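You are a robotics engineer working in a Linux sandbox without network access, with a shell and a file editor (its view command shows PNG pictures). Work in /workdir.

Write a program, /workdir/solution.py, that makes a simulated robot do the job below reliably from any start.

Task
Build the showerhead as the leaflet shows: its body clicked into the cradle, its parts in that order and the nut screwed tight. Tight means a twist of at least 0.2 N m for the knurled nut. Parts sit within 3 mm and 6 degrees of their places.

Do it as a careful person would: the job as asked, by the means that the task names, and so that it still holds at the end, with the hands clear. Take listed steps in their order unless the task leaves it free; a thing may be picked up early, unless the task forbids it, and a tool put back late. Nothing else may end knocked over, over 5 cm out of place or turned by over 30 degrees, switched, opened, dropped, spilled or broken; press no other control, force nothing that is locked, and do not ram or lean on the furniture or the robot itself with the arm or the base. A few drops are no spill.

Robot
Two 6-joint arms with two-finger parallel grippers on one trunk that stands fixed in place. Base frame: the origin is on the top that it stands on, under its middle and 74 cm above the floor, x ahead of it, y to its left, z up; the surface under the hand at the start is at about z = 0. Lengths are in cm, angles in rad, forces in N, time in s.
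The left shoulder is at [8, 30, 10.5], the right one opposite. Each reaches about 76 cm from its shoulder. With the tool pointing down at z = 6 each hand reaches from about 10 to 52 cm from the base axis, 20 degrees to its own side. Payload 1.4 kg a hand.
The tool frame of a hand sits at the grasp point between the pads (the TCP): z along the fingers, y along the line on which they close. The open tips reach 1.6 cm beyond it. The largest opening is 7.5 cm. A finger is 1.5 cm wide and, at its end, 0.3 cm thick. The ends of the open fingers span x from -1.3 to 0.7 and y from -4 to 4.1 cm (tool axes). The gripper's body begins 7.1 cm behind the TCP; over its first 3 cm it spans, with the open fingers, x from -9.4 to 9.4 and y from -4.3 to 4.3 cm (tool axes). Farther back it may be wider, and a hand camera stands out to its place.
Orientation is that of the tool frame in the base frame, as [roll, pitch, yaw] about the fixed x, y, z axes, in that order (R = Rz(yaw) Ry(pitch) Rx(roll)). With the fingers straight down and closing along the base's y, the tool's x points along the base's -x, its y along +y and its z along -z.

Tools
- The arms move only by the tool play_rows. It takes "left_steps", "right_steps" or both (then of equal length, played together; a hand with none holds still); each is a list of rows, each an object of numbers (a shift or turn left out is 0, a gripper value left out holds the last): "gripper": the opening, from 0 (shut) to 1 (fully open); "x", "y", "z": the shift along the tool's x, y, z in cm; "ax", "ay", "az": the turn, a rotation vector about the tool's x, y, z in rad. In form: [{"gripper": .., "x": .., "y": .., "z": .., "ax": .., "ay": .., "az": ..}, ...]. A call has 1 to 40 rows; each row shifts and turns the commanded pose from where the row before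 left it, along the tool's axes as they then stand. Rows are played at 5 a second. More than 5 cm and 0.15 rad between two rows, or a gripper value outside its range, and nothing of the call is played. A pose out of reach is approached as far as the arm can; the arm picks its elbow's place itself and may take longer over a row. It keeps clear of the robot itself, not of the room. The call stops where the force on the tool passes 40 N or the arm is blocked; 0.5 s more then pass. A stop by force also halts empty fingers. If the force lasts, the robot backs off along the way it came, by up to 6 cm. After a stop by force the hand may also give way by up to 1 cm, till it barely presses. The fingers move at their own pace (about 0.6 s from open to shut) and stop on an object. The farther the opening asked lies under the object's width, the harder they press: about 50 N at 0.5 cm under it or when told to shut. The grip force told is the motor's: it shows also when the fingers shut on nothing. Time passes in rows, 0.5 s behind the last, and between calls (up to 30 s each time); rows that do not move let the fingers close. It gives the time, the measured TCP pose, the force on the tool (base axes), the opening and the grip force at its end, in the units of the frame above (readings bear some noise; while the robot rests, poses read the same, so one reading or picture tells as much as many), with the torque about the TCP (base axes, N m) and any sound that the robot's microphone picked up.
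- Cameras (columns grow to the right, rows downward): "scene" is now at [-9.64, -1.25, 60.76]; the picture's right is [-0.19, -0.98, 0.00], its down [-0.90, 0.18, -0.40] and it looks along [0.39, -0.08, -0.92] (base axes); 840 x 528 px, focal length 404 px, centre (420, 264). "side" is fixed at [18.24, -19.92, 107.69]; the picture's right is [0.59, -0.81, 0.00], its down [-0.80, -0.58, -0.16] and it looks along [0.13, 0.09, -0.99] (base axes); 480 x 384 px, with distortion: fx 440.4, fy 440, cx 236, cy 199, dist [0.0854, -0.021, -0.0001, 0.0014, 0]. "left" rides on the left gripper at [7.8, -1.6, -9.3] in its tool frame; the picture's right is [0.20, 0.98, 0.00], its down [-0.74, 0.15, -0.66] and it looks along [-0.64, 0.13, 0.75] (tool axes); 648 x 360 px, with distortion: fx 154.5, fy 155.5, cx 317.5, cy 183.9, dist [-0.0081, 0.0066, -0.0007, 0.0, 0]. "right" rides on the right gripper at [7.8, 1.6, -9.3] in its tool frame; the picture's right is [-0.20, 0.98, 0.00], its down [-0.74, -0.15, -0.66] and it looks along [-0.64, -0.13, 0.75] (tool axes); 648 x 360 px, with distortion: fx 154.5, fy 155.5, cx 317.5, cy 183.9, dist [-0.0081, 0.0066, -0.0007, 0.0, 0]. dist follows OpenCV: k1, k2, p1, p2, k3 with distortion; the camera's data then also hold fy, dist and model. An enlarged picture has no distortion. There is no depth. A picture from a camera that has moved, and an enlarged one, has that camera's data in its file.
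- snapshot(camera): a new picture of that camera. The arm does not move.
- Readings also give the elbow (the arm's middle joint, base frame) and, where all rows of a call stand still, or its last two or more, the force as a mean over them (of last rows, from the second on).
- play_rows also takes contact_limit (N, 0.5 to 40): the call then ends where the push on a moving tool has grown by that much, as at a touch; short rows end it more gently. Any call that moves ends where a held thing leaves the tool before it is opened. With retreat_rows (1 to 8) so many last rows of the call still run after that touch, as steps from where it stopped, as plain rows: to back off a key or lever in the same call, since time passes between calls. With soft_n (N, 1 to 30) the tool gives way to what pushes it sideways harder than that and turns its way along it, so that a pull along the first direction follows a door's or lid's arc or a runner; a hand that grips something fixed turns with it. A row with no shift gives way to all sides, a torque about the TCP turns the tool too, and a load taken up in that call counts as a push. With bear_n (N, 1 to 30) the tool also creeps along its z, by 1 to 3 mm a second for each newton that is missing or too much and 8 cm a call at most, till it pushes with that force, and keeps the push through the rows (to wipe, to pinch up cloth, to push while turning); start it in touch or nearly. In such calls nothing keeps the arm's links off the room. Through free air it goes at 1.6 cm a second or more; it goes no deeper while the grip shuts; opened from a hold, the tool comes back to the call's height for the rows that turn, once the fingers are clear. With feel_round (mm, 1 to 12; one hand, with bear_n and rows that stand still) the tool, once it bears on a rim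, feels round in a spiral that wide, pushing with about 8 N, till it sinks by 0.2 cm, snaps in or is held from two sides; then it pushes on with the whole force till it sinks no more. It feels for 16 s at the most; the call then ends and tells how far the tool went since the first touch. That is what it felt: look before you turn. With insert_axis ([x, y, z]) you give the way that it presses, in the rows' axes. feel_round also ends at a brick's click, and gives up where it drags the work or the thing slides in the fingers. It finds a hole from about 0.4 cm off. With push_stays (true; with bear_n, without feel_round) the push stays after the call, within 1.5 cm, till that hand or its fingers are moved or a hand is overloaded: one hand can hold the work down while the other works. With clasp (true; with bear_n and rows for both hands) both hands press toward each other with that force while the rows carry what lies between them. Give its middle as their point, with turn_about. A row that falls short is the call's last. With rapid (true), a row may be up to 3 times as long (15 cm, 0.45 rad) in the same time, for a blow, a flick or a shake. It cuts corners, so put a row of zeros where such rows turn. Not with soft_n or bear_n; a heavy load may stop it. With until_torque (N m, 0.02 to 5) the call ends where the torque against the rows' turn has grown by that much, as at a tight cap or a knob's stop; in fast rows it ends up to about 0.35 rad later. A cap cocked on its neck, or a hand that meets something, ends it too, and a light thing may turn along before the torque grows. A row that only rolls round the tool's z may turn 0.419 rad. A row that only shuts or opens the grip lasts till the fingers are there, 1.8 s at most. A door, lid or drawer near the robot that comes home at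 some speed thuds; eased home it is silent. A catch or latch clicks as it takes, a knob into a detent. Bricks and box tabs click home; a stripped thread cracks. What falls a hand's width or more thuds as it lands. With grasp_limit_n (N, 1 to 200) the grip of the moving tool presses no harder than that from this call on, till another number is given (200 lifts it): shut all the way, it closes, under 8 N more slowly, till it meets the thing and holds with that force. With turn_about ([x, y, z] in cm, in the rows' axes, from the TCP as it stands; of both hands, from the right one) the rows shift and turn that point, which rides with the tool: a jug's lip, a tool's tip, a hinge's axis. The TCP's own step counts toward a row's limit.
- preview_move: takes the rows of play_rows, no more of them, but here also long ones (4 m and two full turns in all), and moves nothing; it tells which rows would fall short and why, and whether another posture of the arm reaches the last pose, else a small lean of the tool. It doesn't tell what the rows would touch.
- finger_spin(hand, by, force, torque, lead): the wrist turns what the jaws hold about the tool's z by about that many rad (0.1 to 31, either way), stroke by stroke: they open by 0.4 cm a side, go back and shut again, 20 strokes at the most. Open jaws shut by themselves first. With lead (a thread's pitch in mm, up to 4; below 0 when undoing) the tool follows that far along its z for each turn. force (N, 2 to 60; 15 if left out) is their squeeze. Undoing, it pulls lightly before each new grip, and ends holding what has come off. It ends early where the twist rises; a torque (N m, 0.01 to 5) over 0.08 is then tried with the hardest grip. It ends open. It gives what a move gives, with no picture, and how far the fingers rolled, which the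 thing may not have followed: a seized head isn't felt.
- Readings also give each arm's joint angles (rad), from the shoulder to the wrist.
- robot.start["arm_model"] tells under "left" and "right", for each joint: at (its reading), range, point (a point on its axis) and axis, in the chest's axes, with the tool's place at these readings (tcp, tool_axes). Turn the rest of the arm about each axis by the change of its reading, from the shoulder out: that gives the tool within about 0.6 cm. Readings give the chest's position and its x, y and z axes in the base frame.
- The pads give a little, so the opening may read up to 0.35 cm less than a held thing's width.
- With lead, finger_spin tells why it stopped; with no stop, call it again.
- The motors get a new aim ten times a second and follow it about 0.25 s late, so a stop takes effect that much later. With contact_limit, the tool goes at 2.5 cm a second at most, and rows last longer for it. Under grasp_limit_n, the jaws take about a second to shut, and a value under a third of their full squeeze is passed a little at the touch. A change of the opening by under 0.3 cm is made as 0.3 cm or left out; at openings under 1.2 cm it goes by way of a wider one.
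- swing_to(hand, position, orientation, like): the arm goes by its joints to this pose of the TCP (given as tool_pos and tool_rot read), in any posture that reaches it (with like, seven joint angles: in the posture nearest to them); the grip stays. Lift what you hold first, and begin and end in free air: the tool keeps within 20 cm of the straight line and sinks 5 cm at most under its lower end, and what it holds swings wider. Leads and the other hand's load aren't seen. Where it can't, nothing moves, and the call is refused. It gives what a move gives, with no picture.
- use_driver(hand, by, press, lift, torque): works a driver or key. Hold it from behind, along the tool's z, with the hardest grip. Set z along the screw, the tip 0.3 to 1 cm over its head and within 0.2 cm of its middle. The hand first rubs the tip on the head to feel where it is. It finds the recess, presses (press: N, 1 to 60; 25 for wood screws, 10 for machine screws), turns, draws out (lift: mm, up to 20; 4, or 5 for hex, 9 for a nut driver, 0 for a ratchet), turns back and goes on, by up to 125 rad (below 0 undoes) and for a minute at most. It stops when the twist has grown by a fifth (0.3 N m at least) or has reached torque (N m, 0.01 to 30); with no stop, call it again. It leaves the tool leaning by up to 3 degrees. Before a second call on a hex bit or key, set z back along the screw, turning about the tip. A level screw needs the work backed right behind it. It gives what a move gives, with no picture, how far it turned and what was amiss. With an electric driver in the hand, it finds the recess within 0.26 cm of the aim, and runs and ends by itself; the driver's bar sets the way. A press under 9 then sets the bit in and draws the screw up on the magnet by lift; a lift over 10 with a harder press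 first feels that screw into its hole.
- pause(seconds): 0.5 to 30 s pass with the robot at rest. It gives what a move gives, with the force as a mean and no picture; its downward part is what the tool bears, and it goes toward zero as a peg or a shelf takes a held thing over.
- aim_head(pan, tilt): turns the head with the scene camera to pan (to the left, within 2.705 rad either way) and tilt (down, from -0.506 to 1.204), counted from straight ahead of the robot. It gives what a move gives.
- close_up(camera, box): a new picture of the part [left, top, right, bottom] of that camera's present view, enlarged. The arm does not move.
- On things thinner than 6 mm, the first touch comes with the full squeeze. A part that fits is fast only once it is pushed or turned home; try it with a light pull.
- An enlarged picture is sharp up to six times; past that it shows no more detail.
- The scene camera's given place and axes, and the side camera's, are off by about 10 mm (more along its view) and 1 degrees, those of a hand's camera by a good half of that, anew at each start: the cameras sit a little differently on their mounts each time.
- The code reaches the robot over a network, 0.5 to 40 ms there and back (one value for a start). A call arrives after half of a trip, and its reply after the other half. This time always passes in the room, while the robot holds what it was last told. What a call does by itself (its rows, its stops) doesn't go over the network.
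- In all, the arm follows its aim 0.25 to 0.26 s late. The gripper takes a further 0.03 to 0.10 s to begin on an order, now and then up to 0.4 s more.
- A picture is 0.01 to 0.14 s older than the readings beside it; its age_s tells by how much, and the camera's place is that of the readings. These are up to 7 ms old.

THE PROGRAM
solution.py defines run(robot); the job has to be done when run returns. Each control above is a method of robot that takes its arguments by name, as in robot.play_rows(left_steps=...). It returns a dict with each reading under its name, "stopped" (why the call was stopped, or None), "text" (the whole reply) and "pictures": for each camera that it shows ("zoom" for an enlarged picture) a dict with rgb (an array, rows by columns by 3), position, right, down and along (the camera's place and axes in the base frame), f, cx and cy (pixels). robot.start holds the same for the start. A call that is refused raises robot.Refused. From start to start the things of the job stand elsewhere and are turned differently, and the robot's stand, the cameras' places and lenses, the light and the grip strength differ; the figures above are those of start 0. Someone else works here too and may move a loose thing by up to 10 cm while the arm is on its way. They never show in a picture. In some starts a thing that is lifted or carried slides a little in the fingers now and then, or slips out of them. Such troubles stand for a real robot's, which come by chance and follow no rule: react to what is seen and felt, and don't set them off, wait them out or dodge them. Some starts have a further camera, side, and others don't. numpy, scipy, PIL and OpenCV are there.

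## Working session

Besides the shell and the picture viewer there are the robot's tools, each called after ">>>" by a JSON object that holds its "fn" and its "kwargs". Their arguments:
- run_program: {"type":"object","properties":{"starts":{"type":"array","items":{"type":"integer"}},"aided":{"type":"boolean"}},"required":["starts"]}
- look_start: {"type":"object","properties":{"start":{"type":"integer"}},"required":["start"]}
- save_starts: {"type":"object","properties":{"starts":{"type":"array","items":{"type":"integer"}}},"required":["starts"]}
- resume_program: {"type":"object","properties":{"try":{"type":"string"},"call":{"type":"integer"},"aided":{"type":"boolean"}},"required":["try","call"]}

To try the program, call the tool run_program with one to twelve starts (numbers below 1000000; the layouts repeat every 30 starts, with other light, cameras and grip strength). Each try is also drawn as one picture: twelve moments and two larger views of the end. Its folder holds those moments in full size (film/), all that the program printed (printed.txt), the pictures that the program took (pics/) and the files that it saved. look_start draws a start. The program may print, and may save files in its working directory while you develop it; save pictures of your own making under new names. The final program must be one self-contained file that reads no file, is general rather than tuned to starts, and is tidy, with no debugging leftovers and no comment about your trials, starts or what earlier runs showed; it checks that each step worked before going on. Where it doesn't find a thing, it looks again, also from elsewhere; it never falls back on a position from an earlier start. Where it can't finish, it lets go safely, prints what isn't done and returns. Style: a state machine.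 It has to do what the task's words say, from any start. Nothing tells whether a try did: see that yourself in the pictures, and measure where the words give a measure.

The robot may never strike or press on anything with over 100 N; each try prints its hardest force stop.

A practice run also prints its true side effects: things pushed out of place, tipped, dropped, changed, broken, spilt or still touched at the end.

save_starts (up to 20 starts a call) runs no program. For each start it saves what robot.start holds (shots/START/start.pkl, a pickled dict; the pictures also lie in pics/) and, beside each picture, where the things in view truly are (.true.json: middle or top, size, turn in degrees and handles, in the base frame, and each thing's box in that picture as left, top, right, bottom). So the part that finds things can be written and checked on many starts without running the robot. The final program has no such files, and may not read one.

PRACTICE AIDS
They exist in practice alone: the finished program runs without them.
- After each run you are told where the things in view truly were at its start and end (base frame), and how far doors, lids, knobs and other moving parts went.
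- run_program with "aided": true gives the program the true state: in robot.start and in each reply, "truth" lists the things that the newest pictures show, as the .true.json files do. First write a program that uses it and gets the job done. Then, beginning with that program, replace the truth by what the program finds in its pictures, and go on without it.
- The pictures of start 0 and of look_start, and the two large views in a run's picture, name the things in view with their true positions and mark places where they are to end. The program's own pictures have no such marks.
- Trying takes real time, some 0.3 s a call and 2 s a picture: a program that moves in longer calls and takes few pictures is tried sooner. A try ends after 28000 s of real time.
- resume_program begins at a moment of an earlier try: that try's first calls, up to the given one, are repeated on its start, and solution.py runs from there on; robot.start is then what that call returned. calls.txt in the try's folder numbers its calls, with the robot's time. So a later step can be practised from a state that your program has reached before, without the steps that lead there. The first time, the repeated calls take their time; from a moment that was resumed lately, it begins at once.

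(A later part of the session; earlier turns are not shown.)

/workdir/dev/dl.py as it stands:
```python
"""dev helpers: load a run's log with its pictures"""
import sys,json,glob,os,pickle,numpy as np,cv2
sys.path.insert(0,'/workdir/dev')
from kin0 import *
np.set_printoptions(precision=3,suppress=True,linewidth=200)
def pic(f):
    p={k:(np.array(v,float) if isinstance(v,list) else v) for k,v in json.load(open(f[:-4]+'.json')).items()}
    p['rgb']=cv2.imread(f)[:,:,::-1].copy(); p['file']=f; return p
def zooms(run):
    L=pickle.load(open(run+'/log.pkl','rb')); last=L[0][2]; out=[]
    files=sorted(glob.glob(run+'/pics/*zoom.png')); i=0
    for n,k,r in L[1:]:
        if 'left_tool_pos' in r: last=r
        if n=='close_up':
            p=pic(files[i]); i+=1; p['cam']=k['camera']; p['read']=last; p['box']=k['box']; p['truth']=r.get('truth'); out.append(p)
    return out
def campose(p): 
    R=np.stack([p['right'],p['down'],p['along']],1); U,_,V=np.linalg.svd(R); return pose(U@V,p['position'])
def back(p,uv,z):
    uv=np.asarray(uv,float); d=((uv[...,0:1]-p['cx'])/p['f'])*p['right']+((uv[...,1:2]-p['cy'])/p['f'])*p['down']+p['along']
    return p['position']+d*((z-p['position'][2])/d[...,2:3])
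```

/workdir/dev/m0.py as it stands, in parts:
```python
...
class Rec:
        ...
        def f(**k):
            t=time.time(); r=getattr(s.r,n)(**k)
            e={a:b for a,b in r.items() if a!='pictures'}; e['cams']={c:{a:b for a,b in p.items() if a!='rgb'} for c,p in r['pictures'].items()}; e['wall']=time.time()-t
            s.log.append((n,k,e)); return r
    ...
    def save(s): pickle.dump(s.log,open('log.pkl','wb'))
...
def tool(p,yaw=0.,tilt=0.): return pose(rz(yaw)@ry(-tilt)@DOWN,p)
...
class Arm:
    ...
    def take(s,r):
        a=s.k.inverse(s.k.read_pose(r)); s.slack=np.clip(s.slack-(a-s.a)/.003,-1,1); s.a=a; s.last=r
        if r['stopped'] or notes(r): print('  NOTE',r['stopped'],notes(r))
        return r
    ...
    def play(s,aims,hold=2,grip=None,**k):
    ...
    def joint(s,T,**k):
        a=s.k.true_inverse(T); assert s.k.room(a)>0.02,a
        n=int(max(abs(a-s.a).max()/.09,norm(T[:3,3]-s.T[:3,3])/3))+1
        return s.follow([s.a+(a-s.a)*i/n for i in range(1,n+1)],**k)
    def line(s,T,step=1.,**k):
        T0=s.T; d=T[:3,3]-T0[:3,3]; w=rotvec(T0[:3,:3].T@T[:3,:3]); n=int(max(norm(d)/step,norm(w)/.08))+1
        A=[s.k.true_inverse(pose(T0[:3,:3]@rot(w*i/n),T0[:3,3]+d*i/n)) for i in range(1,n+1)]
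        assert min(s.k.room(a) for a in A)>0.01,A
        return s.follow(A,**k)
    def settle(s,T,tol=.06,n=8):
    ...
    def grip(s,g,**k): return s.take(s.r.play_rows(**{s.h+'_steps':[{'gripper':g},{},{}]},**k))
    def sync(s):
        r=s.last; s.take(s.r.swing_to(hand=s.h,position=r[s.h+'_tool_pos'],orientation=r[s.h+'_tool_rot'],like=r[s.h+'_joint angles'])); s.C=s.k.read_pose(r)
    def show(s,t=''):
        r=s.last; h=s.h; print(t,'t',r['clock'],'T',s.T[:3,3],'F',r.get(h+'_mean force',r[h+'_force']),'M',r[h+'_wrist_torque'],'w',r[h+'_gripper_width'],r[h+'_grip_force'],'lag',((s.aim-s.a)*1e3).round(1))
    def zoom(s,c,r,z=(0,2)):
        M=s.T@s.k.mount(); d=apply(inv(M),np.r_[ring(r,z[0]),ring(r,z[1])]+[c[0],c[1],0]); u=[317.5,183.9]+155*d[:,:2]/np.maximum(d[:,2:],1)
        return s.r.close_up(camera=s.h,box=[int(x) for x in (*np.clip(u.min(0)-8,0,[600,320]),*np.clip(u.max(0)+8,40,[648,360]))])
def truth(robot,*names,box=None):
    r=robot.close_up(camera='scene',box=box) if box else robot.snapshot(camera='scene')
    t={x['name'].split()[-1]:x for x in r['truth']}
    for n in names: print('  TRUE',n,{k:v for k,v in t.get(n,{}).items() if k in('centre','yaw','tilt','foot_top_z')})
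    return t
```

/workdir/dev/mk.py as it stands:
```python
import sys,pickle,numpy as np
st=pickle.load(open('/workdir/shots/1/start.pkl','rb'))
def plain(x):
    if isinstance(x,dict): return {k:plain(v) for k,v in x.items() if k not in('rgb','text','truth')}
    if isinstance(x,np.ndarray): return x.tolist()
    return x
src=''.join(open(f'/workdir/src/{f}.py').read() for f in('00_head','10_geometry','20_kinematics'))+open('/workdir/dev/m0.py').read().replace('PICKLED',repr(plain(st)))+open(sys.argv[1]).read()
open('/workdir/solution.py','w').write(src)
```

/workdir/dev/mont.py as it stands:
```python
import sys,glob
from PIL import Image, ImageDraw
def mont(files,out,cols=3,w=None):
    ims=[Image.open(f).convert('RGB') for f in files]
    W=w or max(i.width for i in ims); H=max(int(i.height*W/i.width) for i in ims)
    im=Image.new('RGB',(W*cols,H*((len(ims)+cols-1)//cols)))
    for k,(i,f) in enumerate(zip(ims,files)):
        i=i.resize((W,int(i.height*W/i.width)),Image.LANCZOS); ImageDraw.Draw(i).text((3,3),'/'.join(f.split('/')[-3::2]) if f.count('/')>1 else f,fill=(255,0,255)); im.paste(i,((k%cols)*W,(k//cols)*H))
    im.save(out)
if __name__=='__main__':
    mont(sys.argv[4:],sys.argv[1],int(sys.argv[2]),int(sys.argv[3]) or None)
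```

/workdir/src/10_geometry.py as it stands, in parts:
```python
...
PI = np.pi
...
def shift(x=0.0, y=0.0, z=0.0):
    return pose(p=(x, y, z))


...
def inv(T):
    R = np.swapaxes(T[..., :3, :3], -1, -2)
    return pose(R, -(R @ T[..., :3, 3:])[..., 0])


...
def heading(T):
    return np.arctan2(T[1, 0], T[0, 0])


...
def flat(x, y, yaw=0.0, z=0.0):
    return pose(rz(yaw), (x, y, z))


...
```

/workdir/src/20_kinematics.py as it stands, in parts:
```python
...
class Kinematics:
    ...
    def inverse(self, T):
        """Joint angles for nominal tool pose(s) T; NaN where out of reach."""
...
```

View /workdir/tmp/m.png

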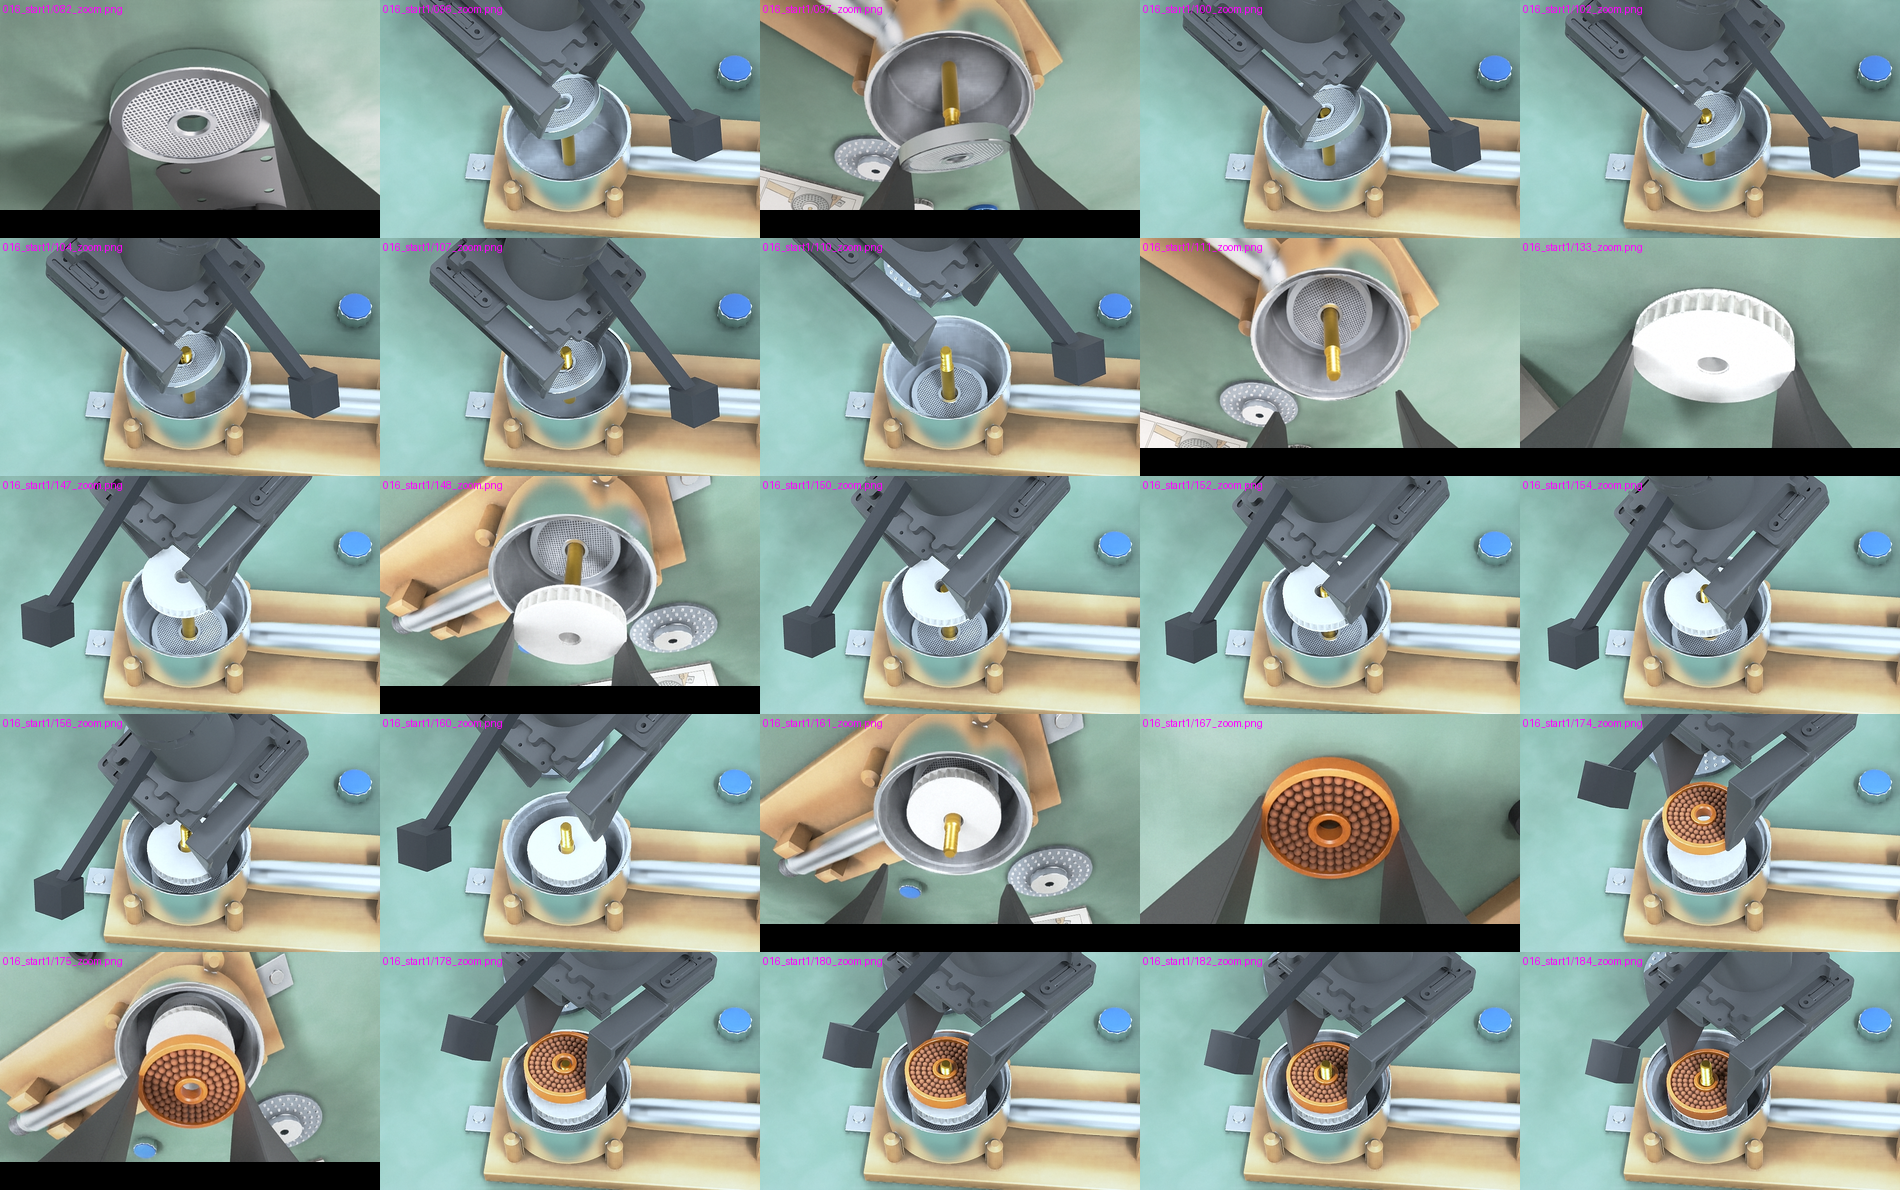

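```bash
cd /workdir; cat > dev/e10.py <<'E'
def run(robot):
    robot=Rec(robot)
    try: go(robot)
    finally: robot.save()
def pad(p,yaw,tilt): return tool(p,yaw,tilt)@shift(-.15,0,-1.05)
box=[350,170,450,260]; C=np.array([30.98,8.0])
def press(L,name,z0,z1,yaw,w=1.9,top=22):
    tip=lambda z:tool([*C,z],yaw)@shift(-.2,0,-1.6)
    L.joint(tip(9.),grip=w/7.5); L.settle(tip(9),.1); L.line(tip(z0+.3)); L.show('above')
    for i in range(30):
        L.play([L.k.inverse(shift(z=-.25 if i<8 else -.5)@L.C)],hold=2); L.show('press'); truth(robot_,name,box=box)
        if L.last['left_force'][2]>top: break
    L.line(tip(9.)); truth(robot_,name,box=box)
def go(robot):
    global robot_; robot_=robot
    L=Arm(robot,'left'); L.sync(); az=np.arctan2(C[1]-30,C[0]-6)
    press(L,'filter',5.6,3.7,az)
    for name,c,r,h,dy,tilt,zrel in (('cartridge',(15.27,-.19),2.9,1,0,0,4.7),('rotor',(48.8,32.77),2.8,.8,0,.2,4.9),('seal',(22.62,4.27),.9,.8,0,0,5.5),('plate',(46.21,10.94),1.9,1.6,0,.25,5.7)):
        print(name); a=np.arctan2(c[1]-30,c[0]-6); zp=.75 if name!='plate' else 1.3
        T=pad([*c,zp],a+dy,tilt); up=shift(z=9.5)@T; w=min(1,(2*r+1.6)/7.5)
        L.joint(up,grip=w); L.line(shift(z=2)@T); L.settle(shift(z=2)@T,.1); L.line(T,step=.5); L.settle(T,.1,3)
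        L.grip(0,grasp_limit_n=8 if name=='seal' else 200); L.show('gripped'); L.zoom(c,r+1); tt=truth(robot,name)[name]; 
        held=inv(L.T)@flat(*tt['centre'][:2],heading(L.T))
        L.line(up); at=lambda z:flat(*C,az+dy+PI,z)@inv(held)
        L.joint(at(9.8)); L.line(at(8.9),step=.3); L.settle(at(8.7),.06); truth(robot,name,box=box); L.zoom(C,5.5,(6,9))
        for z in (7.7,7,6.3,zrel):
            L.line(at(z),step=.3); L.show('z %.1f'%z); truth(robot,name,box=box)
        L.grip(min(1,(2*r+.7)/7.5)); L.show('open'); L.line(at(10.)); truth(robot,name,box=box); L.zoom(C,5.5,(6,9))
        press(L,name,truth(robot)[name]['foot_top_z'][1],0,az,w=1.3 if name=='seal' else 1.5,top=14)
        L.zoom(C,5.5,(6,9))
E
python dev/mk.py dev/e10.py
```

```text
(no output)
```

>>> {"fn": "resume_program", "kwargs": {"try": "runs/016_start1", "call": 133, "aided": true}}

```text
start 1: the program ran to its end; ended at 385 s after 252 calls; force stops 0; side effects: none; picture: runs/017_start1/film.png
truly, at the start (base frame, cm): mesh strainer middle [6.5, 16.2, 0.4], turned -173.0 degrees; pleated filter middle [54.2, 22.1, 0.5], turned -55.0 degrees; bead cartridge middle [15.3, -0.2, 0.5], turned -121.0 degrees; spray rotor middle [48.8, 32.8, 0.4], turned 5.0 degrees; spindle seal middle [22.6, 4.3, 0.4], turned 35.0 degrees; spray plate middle [46.2, 10.9, 0.8], turned -170.0 degrees; showerhead body middle [39.4, -31.3, 3.5], turned -145.0 degrees; knurled nut middle [41.8, -4.7, 0.7], turned 174.0 degrees; showerhead leaflet middle [65.5, -6.9, 13.3], turned -88.0 degrees
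truly, at the end (base frame, cm): mesh strainer middle [31.0, 8.0, 2.3], turned 158.0 degrees; pleated filter middle [31.0, 8.1, 3.2], turned -87.0 degrees; bead cartridge middle [30.9, 8.0, 4.2], turned -87.0 degrees; spray rotor middle [31.0, 8.1, 5.1], turned -40.0 degrees; spindle seal middle [31.0, 8.1, 6.1], turned 51.0 degrees; spray plate middle [31.0, 8.1, 6.6], turned 174.0 degrees; showerhead body middle [31.0, 0.4, 4.7], turned -90.0 degrees; knurled nut middle [41.8, -4.7, 0.7], turned 174.0 degrees; showerhead leaflet middle [65.5, -6.9, 13.3], turned -88.0 degrees
9] F [0.18, -0.23, 2.27] M [0.03, 0.09, 0.03] w 3.69 53.8 lag [-2.5 13.9 11.  -9.2  5.5 -5.5]
  TRUE plate {'centre': [31.0, 8.1, 7.0], 'yaw': 174.0, 'tilt': 0, 'foot_top_z': [6.2, 7.8]}
z 5.7 t 367.7 T [30.876  8.214  8.07 ] F [-0.04, 0.08, 4.25] M [0.04, -0.03, 0.04] w 3.69 54.1 lag [ -4.3  16.4  14.2 -13.  -10.1  -1.5]
  TRUE plate {'centre': [31.0, 8.1, 6.6], 'yaw': 174.0, 'tilt': 0, 'foot_top_z': [5.8, 7.4]}
open t 369.5 T [30.884  8.216  8.101] F [0.1, 0.02, -0.01] M [-0.03, -0.03, 0.01] w 4.48 0.1 lag [ -6.   16.5  15.7 -14.6  -9.7   0.1]
  TRUE plate {'centre': [31.0, 8.1, 6.6], 'yaw': 174.0, 'tilt': 1, 'foot_top_z': [5.7, 7.5]}
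  settle 1.90/5 0.73/1
above t 375.6 T [31.143  7.924  9.397] F [1.63, -1.14, 2.8] M [0.06, 0.04, -0.08] w 1.48 0.0 lag [ -4.8   9.4  15.1 -13.9   1.6  10.4]
press t 376.7 T [31.189  7.852  9.197] F [1.01, -0.65, 3.01] M [0.06, 0.06, -0.08] w 1.48 0.0 lag [ -3.9  10.4  16.5 -12.2   1.7   9.5]
  TRUE plate {'centre': [31.0, 8.1, 6.6], 'yaw': 174.0, 'tilt': 1, 'foot_top_z': [5.7, 7.5]}
press t 377.9 T [31.199  7.84   9.07 ] F [1.46, -1.36, 3.99] M [0.07, 0.02, -0.06] w 1.48 0.0 lag [ -4.5  10.3  21.4 -16.9   1.7   8.1]
  TRUE plate {'centre': [31.0, 8.1, 6.6], 'yaw': 174.0, 'tilt': 1, 'foot_top_z': [5.7, 7.5]}
press t 379.1 T [31.191  7.824  9.06 ] F [4.13, -2.51, 7.21] M [0.01, 0.02, -0.09] w 1.48 0.1 lag [ -3.3  11.   29.9 -26.2   1.7   8.9]
  TRUE plate {'centre': [31.0, 8.1, 6.6], 'yaw': 174.0, 'tilt': 1, 'foot_top_z': [5.7, 7.5]}
press t 380.3 T [31.196  7.816  9.048] F [4.4, -3.61, 9.4] M [0.08, 0.03, -0.07] w 1.48 0.3 lag [ -4.1  12.6  37.3 -34.2   1.7   7.7]
  TRUE plate {'centre': [31.0, 8.1, 6.6], 'yaw': 174.0, 'tilt': 0, 'foot_top_z': [5.7, 7.4]}
press t 381.5 T [31.181  7.826  9.024] F [5.32, -4.12, 11.07] M [0.03, 0.07, -0.03] w 1.48 0.4 lag [ -3.2  18.3  39.5 -38.    1.8   8.8]
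  TRUE plate {'centre': [31.0, 8.1, 6.6], 'yaw': 174.0, 'tilt': 0, 'foot_top_z': [5.7, 7.4]}
press t 382.6 T [31.179  7.822  9.014] F [4.84, -4.21, 11.87] M [0.07, 0.08, -0.11] w 1.48 0.3 lag [ -3.8  19.4  47.4 -47.1   1.8   7.4]
  TRUE plate {'centre': [31.0, 8.1, 6.6], 'yaw': 174.0, 'tilt': 0, 'foot_top_z': [5.7, 7.4]}
press t 383.8 T [31.172  7.844  8.985] F [4.42, -3.57, 12.79] M [0.04, 0.04, -0.04] w 1.48 0.3 lag [ -4.5  26.3  47.3 -48.8   1.8  10.2]
  TRUE plate {'centre': [31.0, 8.1, 6.6], 'yaw': 174.0, 'tilt': 1, 'foot_top_z': [5.7, 7.4]}
  TRUE plate {'centre': [31.0, 8.1, 6.6], 'yaw': 174.0, 'tilt': 1, 'foot_top_z': [5.7, 7.4]}
```

```bash
cd /workdir; cat > dev/pr.sh <<'E'
d=${1:-$(ls -d /workdir/runs/* | tail -1)}; sed "s/ M \[[^]]*\]//; s/ lag .*//; s/'centre': //; s/'foot_top_z': //; s/'yaw': //" $d/printed.txt | sed -z 's/\n  TRUE/ |/g' | cut -c1-200
E
sh dev/pr.sh
```

```text
  settle 0.95/7
above t 161.2 T [30.986  8.012  7.498] F [-0.1, 0.59, 2.34] w 1.94 0.0
press t 162.3 T [31.124  7.879  7.365] F [0.31, 0.01, 2.42] w 1.94 0.1 | filter {[31.0, 8.1, 5.0], -87.0, 'tilt': 0, [4.5, 5.6]}
press t 163.5 T [31.122  7.888  7.188] F [0.7, 0.25, 3.89] w 1.94 0.1 | filter {[31.0, 8.1, 5.0], -87.0, 'tilt': 0, [4.5, 5.5]}
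press t 164.7 T [31.126  7.883  7.178] F [2.08, -1.3, 7.5] w 1.94 0.2 | filter {[31.0, 8.1, 5.0], -87.0, 'tilt': 0, [4.5, 5.5]}
press t 165.9 T [31.12   7.887  7.167] F [3.26, -1.93, 8.98] w 1.94 0.2 | filter {[31.0, 8.1, 5.0], -87.0, 'tilt': 0, [4.5, 5.5]}
press t 167.1 T [31.133  7.87   6.187] F [0.61, -0.07, 3.03] w 1.94 0.0 | filter {[31.0, 8.1, 3.2], -87.0, 'tilt': 0, [2.7, 3.7]}
press t 168.2 T [31.202  7.819  6.078] F [0.42, 0.31, 2.87] w 1.94 0.1 | filter {[31.0, 8.1, 3.2], -87.0, 'tilt': 0, [2.7, 3.7]}
press t 169.4 T [31.178  7.845  5.738] F [0.31, 0.18, 3.04] w 1.94 0.1 | filter {[31.0, 8.1, 3.2], -87.0, 'tilt': 0, [2.7, 3.7]}
press t 170.6 T [31.172  7.829  5.467] F [0.46, 0.03, 2.67] w 1.94 0.1 | filter {[31.0, 8.1, 3.2], -87.0, 'tilt': 0, [2.7, 3.7]}
press t 171.8 T [31.203  7.79   5.377] F [1.46, -0.7, 6.74] w 1.94 0.1 | filter {[31.0, 8.1, 3.2], -87.0, 'tilt': 0, [2.7, 3.7]}
press t 173.0 T [31.204  7.791  5.357] F [2.74, -1.68, 9.75] w 1.94 0.1 | filter {[31.0, 8.1, 3.2], -87.0, 'tilt': 0, [2.7, 3.7]}
press t 174.2 T [31.194  7.781  5.337] F [4.65, -3.42, 13.45] w 1.94 0.1 | filter {[31.0, 8.1, 3.2], -87.0, 'tilt': 0, [2.7, 3.7]}
press t 175.4 T [31.177  7.798  5.3  ] F [4.63, -3.23, 15.65] w 1.94 0.0 | filter {[31.0, 8.1, 3.2], -87.0, 'tilt': 0, [2.7, 3.7]}
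press t 176.6 T [31.172  7.795  5.28 ] F [3.81, -2.98, 17.79] w 1.94 0.0 | filter {[31.0, 8.1, 3.2], -87.0, 'tilt': 0, [2.7, 3.7]}
press t 177.7 T [31.152  7.796  5.262] F [3.36, -2.6, 20.35] w 1.94 0.1 | filter {[31.0, 8.1, 3.2], -87.0, 'tilt': 0, [2.7, 3.7]}
press t 178.9 T [31.145  7.799  5.235] F [3.11, -1.88, 22.08] w 1.94 0.0 | filter {[31.0, 8.1, 3.2], -87.0, 'tilt': 0, [2.7, 3.7]} | filter {[31.0, 8.1, 3.2], -87.0, 'tilt': 0, [2.7, 3.7]}
cartridge
  settle 0.97/3
  settle 0.81/2
gripped t 189.3 T [15.3   -0.258  1.809] F [0.06, 0.68, 4.37] w 5.55 54.0 | cartridge {[15.3, -0.2, 0.5], -121.0, 'tilt': 0, [0.0, 1.0]}
  settle 2.16/3 1.82/3 1.57/8 0.88/8 0.72/6 0.65/6 0.50/6 | cartridge {[31.1, 7.9, 9.0], -87.0, 'tilt': 0, [8.5, 9.5]}
z 7.7 t 204.7 T [31.009  7.974  9.312] F [5.85, -4.83, 1.79] w 5.51 52.5 | cartridge {[31.0, 7.9, 7.9], -87.0, 'tilt': 0, [7.4, 8.4]}
z 7.0 t 206.1 T [30.974  8.02   8.58 ] F [5.62, -4.19, 2.05] w 5.51 52.1 | cartridge {[31.0, 8.0, 7.2], -87.0, 'tilt': 0, [6.7, 7.7]}
z 6.3 t 207.5 T [30.951  7.981  8.001] F [2.54, -1.58, 2.11] w 5.51 52.4 | cartridge {[31.0, 7.9, 6.6], -87.0, 'tilt': 0, [6.1, 7.1]}
z 4.7 t 209.5 T [30.991  7.993  6.477] F [0.11, -0.14, 2.53] w 5.51 51.8 | cartridge {[31.0, 7.9, 5.1], -87.0, 'tilt': 0, [4.6, 5.6]}
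open t 210.9 T [30.991  7.996  6.454] F [0.54, -0.51, 2.57] w 6.54 0.0 | cartridge {[31.0, 8.0, 4.2], -87.0, 'tilt': 0, [3.7, 4.7]}
  settle 2.37/10 2.03/9 1.03/5 0.87/5
above t 219.5 T [31.121  7.939  6.569] F [0.3, -0.15, 2.22] w 1.44 0.0
press t 220.6 T [31.136  7.933  6.369] F [0.44, -0.24, 3.94] w 1.44 0.0 | cartridge {[31.0, 8.0, 4.2], -87.0, 'tilt': 0, [3.7, 4.7]}
press t 221.8 T [31.14   7.935  6.36 ] F [1.04, -1.6, 6.46] w 1.44 0.0 | cartridge {[31.0, 8.0, 4.2], -87.0, 'tilt': 0, [3.7, 4.7]}
press t 223.0 T [31.143  7.929  6.35 ] F [1.73, -1.34, 7.6] w 1.44 0.0 | cartridge {[31.0, 8.0, 4.2], -87.0, 'tilt': 0, [3.7, 4.7]}
press t 224.2 T [31.141  7.935  6.34 ] F [3.25, -3.04, 10.39] w 1.44 0.1 | cartridge {[31.0, 8.0, 4.2], -87.0, 'tilt': 0, [3.7, 4.7]}
press t 225.4 T [31.143  7.929  6.33 ] F [3.48, -3.12, 11.73] w 1.44 0.1 | cartridge {[31.0, 8.0, 4.2], -87.0, 'tilt': 0, [3.7, 4.7]}
press t 226.6 T [31.135  7.943  6.31 ] F [4.39, -3.97, 13.44] w 1.44 0.0 | cartridge {[31.0, 8.0, 4.2], -87.0, 'tilt': 0, [3.7, 4.7]}
press t 227.8 T [31.132  7.943  6.302] F [3.83, -3.87, 14.61] w 1.44 0.1 | cartridge {[31.0, 8.0, 4.2], -87.0, 'tilt': 0, [3.7, 4.7]} | cartridge {[31.0, 8.0, 4.2], -87.0, 'tilt': 0, [3.7, 4.7]}
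rotor
  settle 1.96/5 2.12/3 1.47/3 1.59/9 0.84/4
  settle 1.37/11 0.87/11
gripped t 244.5 T [48.822 32.697  1.853] F [-8.6, -1.18, -0.25] w 5.47 53.9 | rotor {[48.9, 32.6, 0.4], 5.0, 'tilt': 0, [0.0, 0.8]}
  settle 1.69/12 1.96/12 1.55/12 1.65/12 0.37/7 | rotor {[31.1, 8.1, 9.1], -40.0, 'tilt': 0, [8.7, 9.5]}
z 7.7 t 258.6 T [30.921  8.211  9.41 ] F [4.85, -3.41, 2.13] w 5.47 54.4 | rotor {[31.0, 8.2, 8.0], -40.0, 'tilt': 0, [7.6, 8.4]}
z 7.0 t 260.0 T [30.945  8.244  8.682] F [1.66, -1.09, 2.86] w 5.47 53.6 | rotor {[31.0, 8.1, 7.3], -40.0, 'tilt': 0, [6.9, 7.7]}
z 6.3 t 261.4 T [30.912  8.244  8.078] F [0.57, -0.28, 2.45] w 5.47 53.9 | rotor {[31.0, 8.1, 6.7], -40.0, 'tilt': 0, [6.3, 7.1]}
z 4.9 t 263.4 T [30.955  8.186  6.779] F [0.01, 0.01, 2.96] w 5.47 53.5 | rotor {[31.0, 8.1, 5.4], -40.0, 'tilt': 0, [5.0, 5.8]}
open t 264.8 T [30.906  8.241  6.569] F [0.72, -0.24, 2.61] w 6.27 0.1 | rotor {[31.0, 8.0, 5.1], -40.0, 'tilt': 0, [4.7, 5.5]}
  settle 2.88/7 1.47/1 0.97/2
above t 272.6 T [31.154  7.946  7.372] F [0.26, 0.28, 2.28] w 1.52 0.1
press t 273.7 T [31.113  7.942  7.191] F [1.37, 0.04, 4.31] w 1.52 0.1 | rotor {[31.0, 8.1, 5.1], -40.0, 'tilt': 0, [4.7, 5.5]}
press t 274.9 T [31.103  7.932  7.181] F [2.17, -0.88, 6.53] w 1.52 0.0 | rotor {[31.0, 8.1, 5.1], -40.0, 'tilt': 0, [4.7, 5.5]}
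press t 276.1 T [31.103  7.932  7.171] F [3.64, -2.05, 8.94] w 1.52 0.1 | rotor {[31.0, 8.1, 5.1], -40.0, 'tilt': 0, [4.7, 5.5]}
press t 277.3 T [31.103  7.932  7.161] F [3.46, -2.01, 9.75] w 1.52 0.1 | rotor {[31.0, 8.1, 5.1], -40.0, 'tilt': 0, [4.7, 5.5]}
press t 278.4 T [31.104  7.932  7.151] F [4.48, -3.03, 11.64] w 1.52 0.1 | rotor {[31.0, 8.1, 5.1], -40.0, 'tilt': 0, [4.7, 5.5]}
press t 279.6 T [31.093  7.933  7.137] F [4.72, -3.39, 13.44] w 1.52 0.0 | rotor {[31.0, 8.1, 5.1], -40.0, 'tilt': 0, [4.7, 5.5]}
press t 280.8 T [31.083  7.934  7.12 ] F [4.74, -3.56, 14.76] w 1.52 0.1 | rotor {[31.0, 8.1, 5.1], -40.0, 'tilt': 0, [4.7, 5.5]} | rotor {[31.0, 8.1, 5.1], -40.0, 'tilt': 0, [4.7, 5.5]}
seal
  settle 1.33/7 0.30/3
  settle 1.19/1 0.76/2
gripped t 293.3 T [22.697  4.211  1.769] F [-1.6, 2.63, -0.3] w 1.25 7.3 | seal {[22.6, 4.3, 0.4], 35.0, 'tilt': 0, [0.0, 0.8]}
  settle 1.26/5 1.17/5 0.86/3 1.39/7 0.58/5 | seal {[31.1, 7.9, 9.0], 51.0, 'tilt': 0, [8.6, 9.4]}
z 7.7 t 306.6 T [31.021  8.032  9.12 ] F [5.66, -4.85, 1.81] w 1.71 12.8 | seal {[31.0, 8.0, 7.7], 51.0, 'tilt': 1, [7.3, 8.1]}
z 7.0 t 308.0 T [31.049  8.03   8.589] F [5.43, -4.51, 1.6] w 1.75 7.6 | seal {[31.0, 8.0, 7.2], 51.0, 'tilt': 0, [6.8, 7.6]}
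z 6.3 t 309.4 T [31.057  8.01   8.008] F [0.62, -0.24, 2.68] w 1.75 7.7 | seal {[31.0, 8.0, 6.6], 51.0, 'tilt': 0, [6.2, 7.0]}
z 5.5 t 311.0 T [31.027  8.018  7.708] F [2.81, -1.87, 7.67] w 1.75 7.2 | seal {[31.0, 8.0, 6.4], 51.0, 'tilt': 0, [6.0, 6.8]}
open t 312.8 T [31.01   8.035  7.751] F [0.36, -0.16, 0.35] w 2.43 0.1 | seal {[31.0, 8.0, 6.4], 51.0, 'tilt': 0, [6.0, 6.8]}
  settle 2.54/4 1.59/4 1.42/2 0.47/6
above t 320.7 T [31.152  7.981  8.631] F [0.37, 0.14, 2.57] w 1.25 0.1
press t 321.9 T [31.095  8.014  8.414] F [0.68, -0.34, 3.85] w 1.25 0.1 | seal {[31.0, 8.0, 6.4], 51.0, 'tilt': 0, [6.0, 6.8]}
press t 323.1 T [31.093  8.01   8.404] F [0.91, -0.81, 6.1] w 1.25 0.0 | seal {[31.0, 8.0, 6.4], 51.0, 'tilt': 0, [6.0, 6.8]}
press t 324.2 T [31.095  8.014  8.385] F [3.5, -2.49, 8.47] w 1.25 0.2 | seal {[31.0, 8.0, 6.4], 51.0, 'tilt': 0, [6.0, 6.8]}
press t 325.4 T [31.085  8.004  8.374] F [4.24, -3.57, 10.72] w 1.25 0.1 | seal {[31.0, 8.0, 6.4], 51.0, 'tilt': 0, [5.9, 6.8]}
press t 326.6 T [31.086  8.002  8.365] F [4.98, -4.02, 12.19] w 1.25 0.0 | seal {[31.0, 8.0, 6.4], 51.0, 'tilt': 0, [5.9, 6.8]}
press t 327.8 T [31.067  8.026  8.236] F [4.98, -3.95, 12.51] w 1.25 0.0 | seal {[31.0, 8.1, 6.2], 51.0, 'tilt': 0, [5.8, 6.6]}
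press t 329.0 T [31.057  8.008  8.152] F [4.73, -3.17, 13.43] w 1.25 0.0 | seal {[31.0, 8.1, 6.1], 51.0, 'tilt': 1, [5.7, 6.6]}
press t 330.1 T [31.045  8.016  8.144] F [4.39, -3.38, 14.75] w 1.25 0.1 | seal {[31.0, 8.1, 6.1], 51.0, 'tilt': 1, [5.7, 6.6]} | seal {[31.0, 8.1, 6.1], 51.0, 'tilt': 1, [5.7, 6.6]}
plate
  settle 4.22/11 3.18/8 2.86/7 2.24/4 2.63/7 1.17/4 1.10/4 1.03/4
  settle 0.55/3
gripped t 348.9 T [46.162 11.049  2.343] F [-0.95, 0.92, 3.69] w 3.69 54.5 | plate {[46.3, 10.9, 0.8], -170.0, 'tilt': 0, [0.0, 1.6]}
  settle 1.71/12 1.23/9 1.08/8 0.67/5 1.08/9 0.41/5 | plate {[31.0, 8.0, 9.6], 174.0, 'tilt': 0, [8.8, 10.4]}
z 7.7 t 363.5 T [30.853  8.241  9.813] F [3.73, -4.07, 1.65] w 3.69 54.2 | plate {[30.9, 8.1, 8.3], 174.0, 'tilt': 0, [7.5, 9.1]}
z 7.0 t 364.9 T [30.853  8.207  9.22 ] F [4.52, -3.23, 1.99] w 3.69 54.4 | plate {[31.0, 8.1, 7.7], 174.0, 'tilt': 0, [6.9, 8.5]}
z 6.3 t 366.3 T [30.88   8.223  8.509] F [0.18, -0.23, 2.27] w 3.69 53.8 | plate {[31.0, 8.1, 7.0], 174.0, 'tilt': 0, [6.2, 7.8]}
z 5.7 t 367.7 T [30.876  8.214  8.07 ] F [-0.04, 0.08, 4.25] w 3.69 54.1 | plate {[31.0, 8.1, 6.6], 174.0, 'tilt': 0, [5.8, 7.4]}
open t 369.5 T [30.884  8.216  8.101] F [0.1, 0.02, -0.01] w 4.48 0.1 | plate {[31.0, 8.1, 6.6], 174.0, 'tilt': 1, [5.7, 7.5]}
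  settle 1.90/5 0.73/1
above t 375.6 T [31.143  7.924  9.397] F [1.63, -1.14, 2.8] w 1.48 0.0
press t 376.7 T [31.189  7.852  9.197] F [1.01, -0.65, 3.01] w 1.48 0.0 | plate {[31.0, 8.1, 6.6], 174.0, 'tilt': 1, [5.7, 7.5]}
press t 377.9 T [31.199  7.84   9.07 ] F [1.46, -1.36, 3.99] w 1.48 0.0 | plate {[31.0, 8.1, 6.6], 174.0, 'tilt': 1, [5.7, 7.5]}
press t 379.1 T [31.191  7.824  9.06 ] F [4.13, -2.51, 7.21] w 1.48 0.1 | plate {[31.0, 8.1, 6.6], 174.0, 'tilt': 1, [5.7, 7.5]}
press t 380.3 T [31.196  7.816  9.048] F [4.4, -3.61, 9.4] w 1.48 0.3 | plate {[31.0, 8.1, 6.6], 174.0, 'tilt': 0, [5.7, 7.4]}
press t 381.5 T [31.181  7.826  9.024] F [5.32, -4.12, 11.07] w 1.48 0.4 | plate {[31.0, 8.1, 6.6], 174.0, 'tilt': 0, [5.7, 7.4]}
press t 382.6 T [31.179  7.822  9.014] F [4.84, -4.21, 11.87] w 1.48 0.3 | plate {[31.0, 8.1, 6.6], 174.0, 'tilt': 0, [5.7, 7.4]}
press t 383.8 T [31.172  7.844  8.985] F [4.42, -3.57, 12.79] w 1.48 0.3 | plate {[31.0, 8.1, 6.6], 174.0, 'tilt': 1, [5.7, 7.4]} | plate {[31.0, 8.1, 6.6], 174.0, 'tilt': 1, [5.7, 7.4]}
```

```bash
cd /workdir; python - <<'E'
import sys; sys.path.insert(0,'dev')
import dl,mont
Z=dl.zooms('runs/017_start1')
sel=[p['file'] for p in Z if p['cam']=='left' and p['read']['clock']>240]
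mont.mont(sel,'tmp/m.png',3,560)
E
grep -n "" runs/017_start1/calls.txt | awk -F'[: ]' '$3>330 && $3<334 || $3>383' | tr '\n' ' '
```

```text
324:324 330.1 s play_rows 325:325 330.2 s close_up 326:326 331.7 s play_rows 327:327 331.8 s close_up 328:328 331.8 s close_up 381:381 383.8 s play_rows 382:382 383.9 s close_up 383:383 385.2 s play_rows 384:384 385.2 s close_up 385:385 385.3 s close_up 
```

View /workdir/tmp/m.png

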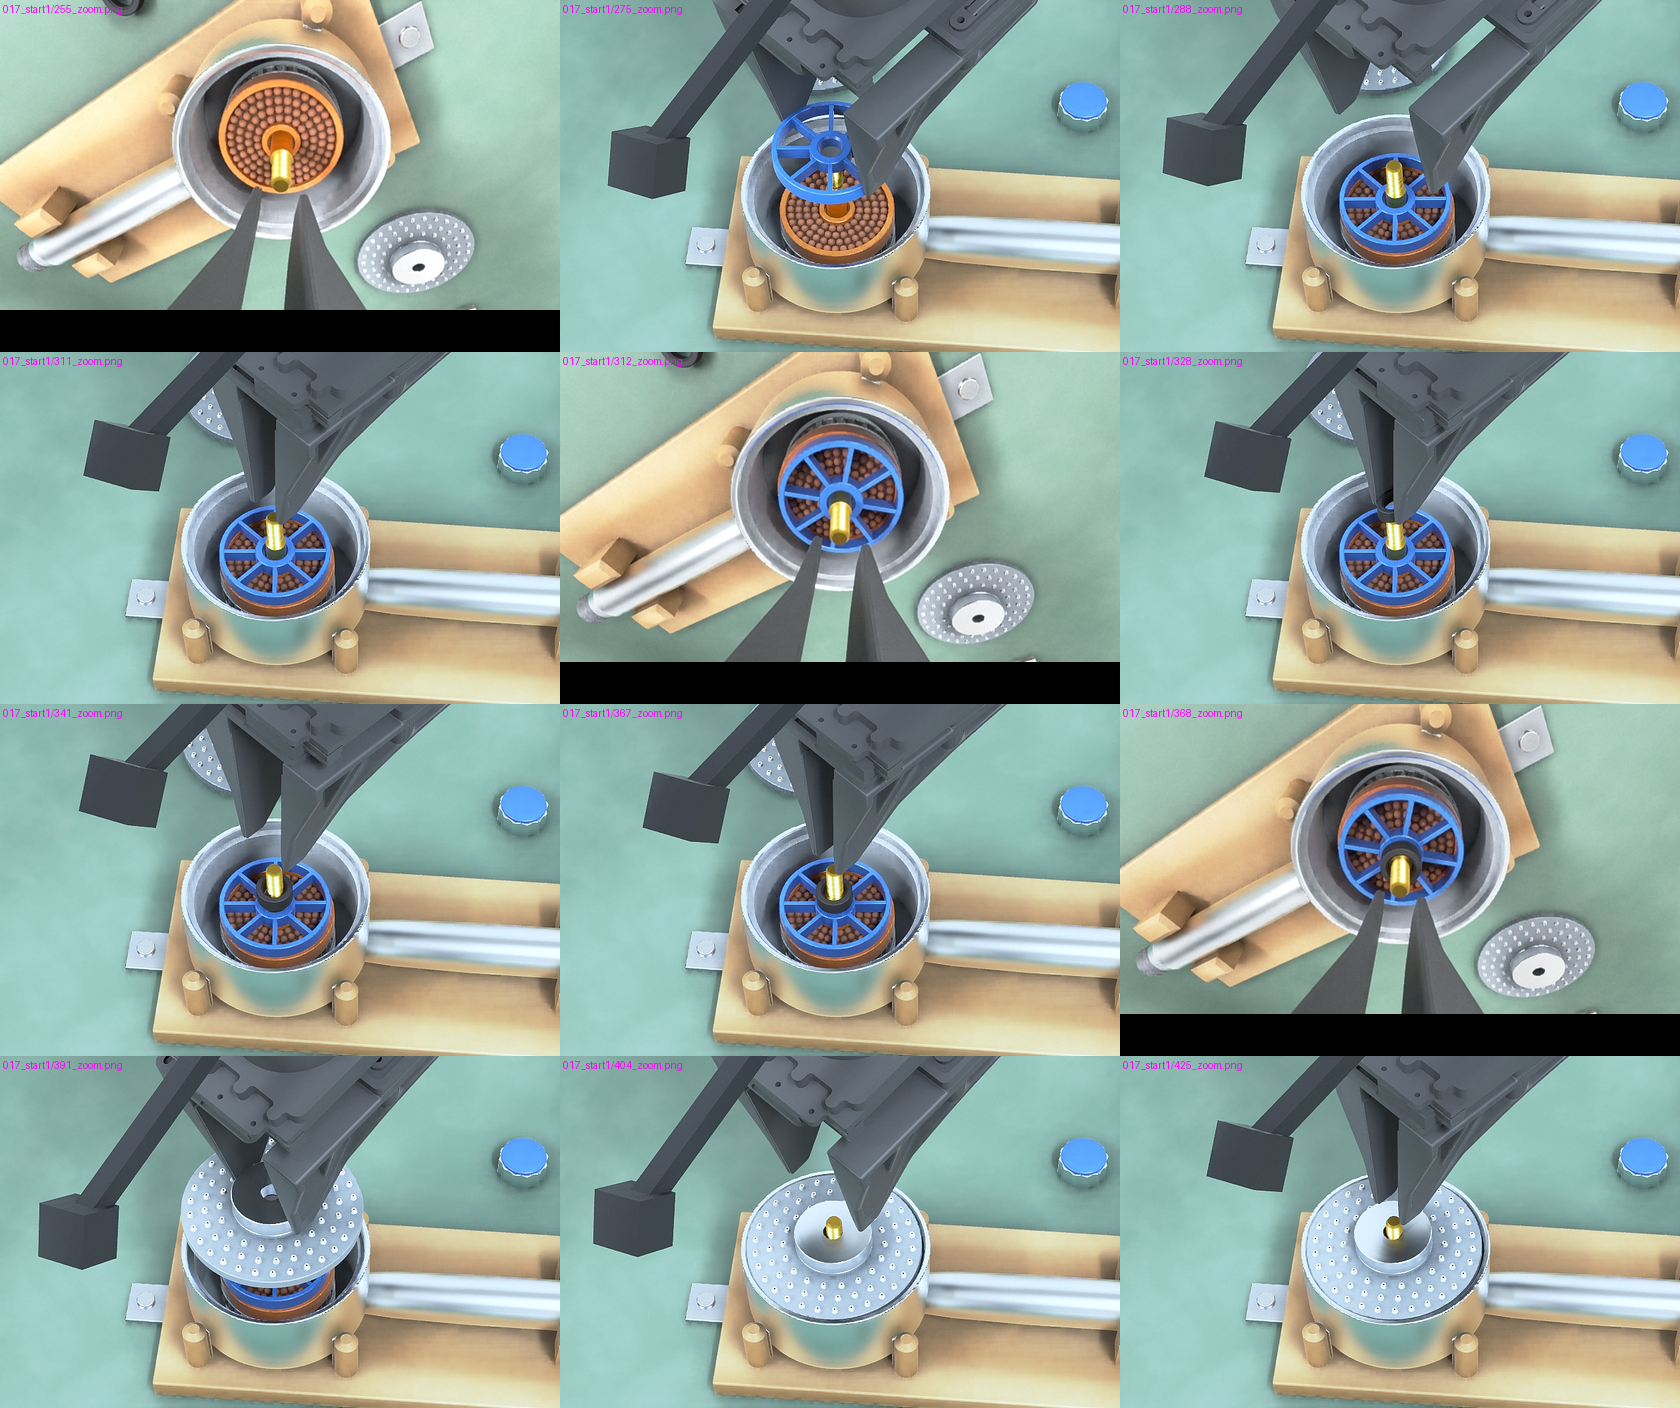

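```bash
cd /workdir; python - <<'E'
import sys,glob; sys.path.insert(0,'dev')
import mont
from PIL import Image
F=[f for f in sorted(glob.glob('runs/017_start1/pics/*zoom.png')) if Image.open(f).width==648 and 313<int(f.split('/')[-1][:3])]
mont.mont(F,'tmp/m.png',3,560)
E
cat > dev/e11.py <<'E'
def run(robot):
    robot=Rec(robot)
    try: go(robot)
    finally: robot.save()
def pad(p,yaw,tilt): return tool(p,yaw,tilt)@shift(-.15,0,-1.05)
box=[350,170,450,260]; C=np.array([30.98,8.03])
def go(robot):
    L=Arm(robot,'left'); L.sync(); az=np.arctan2(C[1]-30,C[0]-6)
    c=(41.8,-4.7); a=np.arctan2(c[1]-30,c[0]-6)
    T=pad([*c,.9],a,.35); up=shift(z=9.5)@T
    L.joint(up,grip=.6); L.line(shift(z=2)@T); L.settle(shift(z=2)@T,.1); L.line(T,step=.5); L.settle(T,.1,3); L.grip(0); L.line(up)
    c=(38,14); T=pad([*c,.9],az,.35); L.joint(shift(z=9.5)@T); L.line(shift(z=.5)@T); L.settle(shift(z=.3)@T,.1,3); L.line(T); L.grip(.6); L.line(shift(z=4)@T)
    c=truth(robot,'nut')['nut']['centre'][:2]; T=pad([*c,1.0],az,0); up=shift(z=9.5)@T
    L.joint(shift(z=3)@T); L.settle(shift(z=3)@T,.1); L.line(T,step=.5); L.settle(T,.07); L.grip(0); L.show('gripped'); L.zoom(c,3)
    tt=truth(robot,'nut')['nut']; held=inv(L.T)@flat(*tt['centre'][:2],heading(L.T)); at=lambda z:flat(*C,az+PI,z)@inv(held)
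    L.line(up); L.joint(at(9.8)); L.line(at(8.9),step=.3); L.settle(at(8.6),.05); truth(robot,'nut',box=box); L.zoom(C,5.5,(6,9))
    for z in (8.3,8.0,7.7,7.5):
        L.line(at(z),step=.3); L.show('z %.1f'%z); truth(robot,'nut',box=box)
    for i in range(3):
        r=L.take(robot.finger_spin(hand='left',by=(1.5,6,31)[i],force=15,torque=.3,lead=1.25)); L.show('spun'); truth(robot,'nut','plate',box=box); L.zoom(C,5.5,(6,9))
E
python dev/mk.py dev/e11.py
```

```text
(no output)
```

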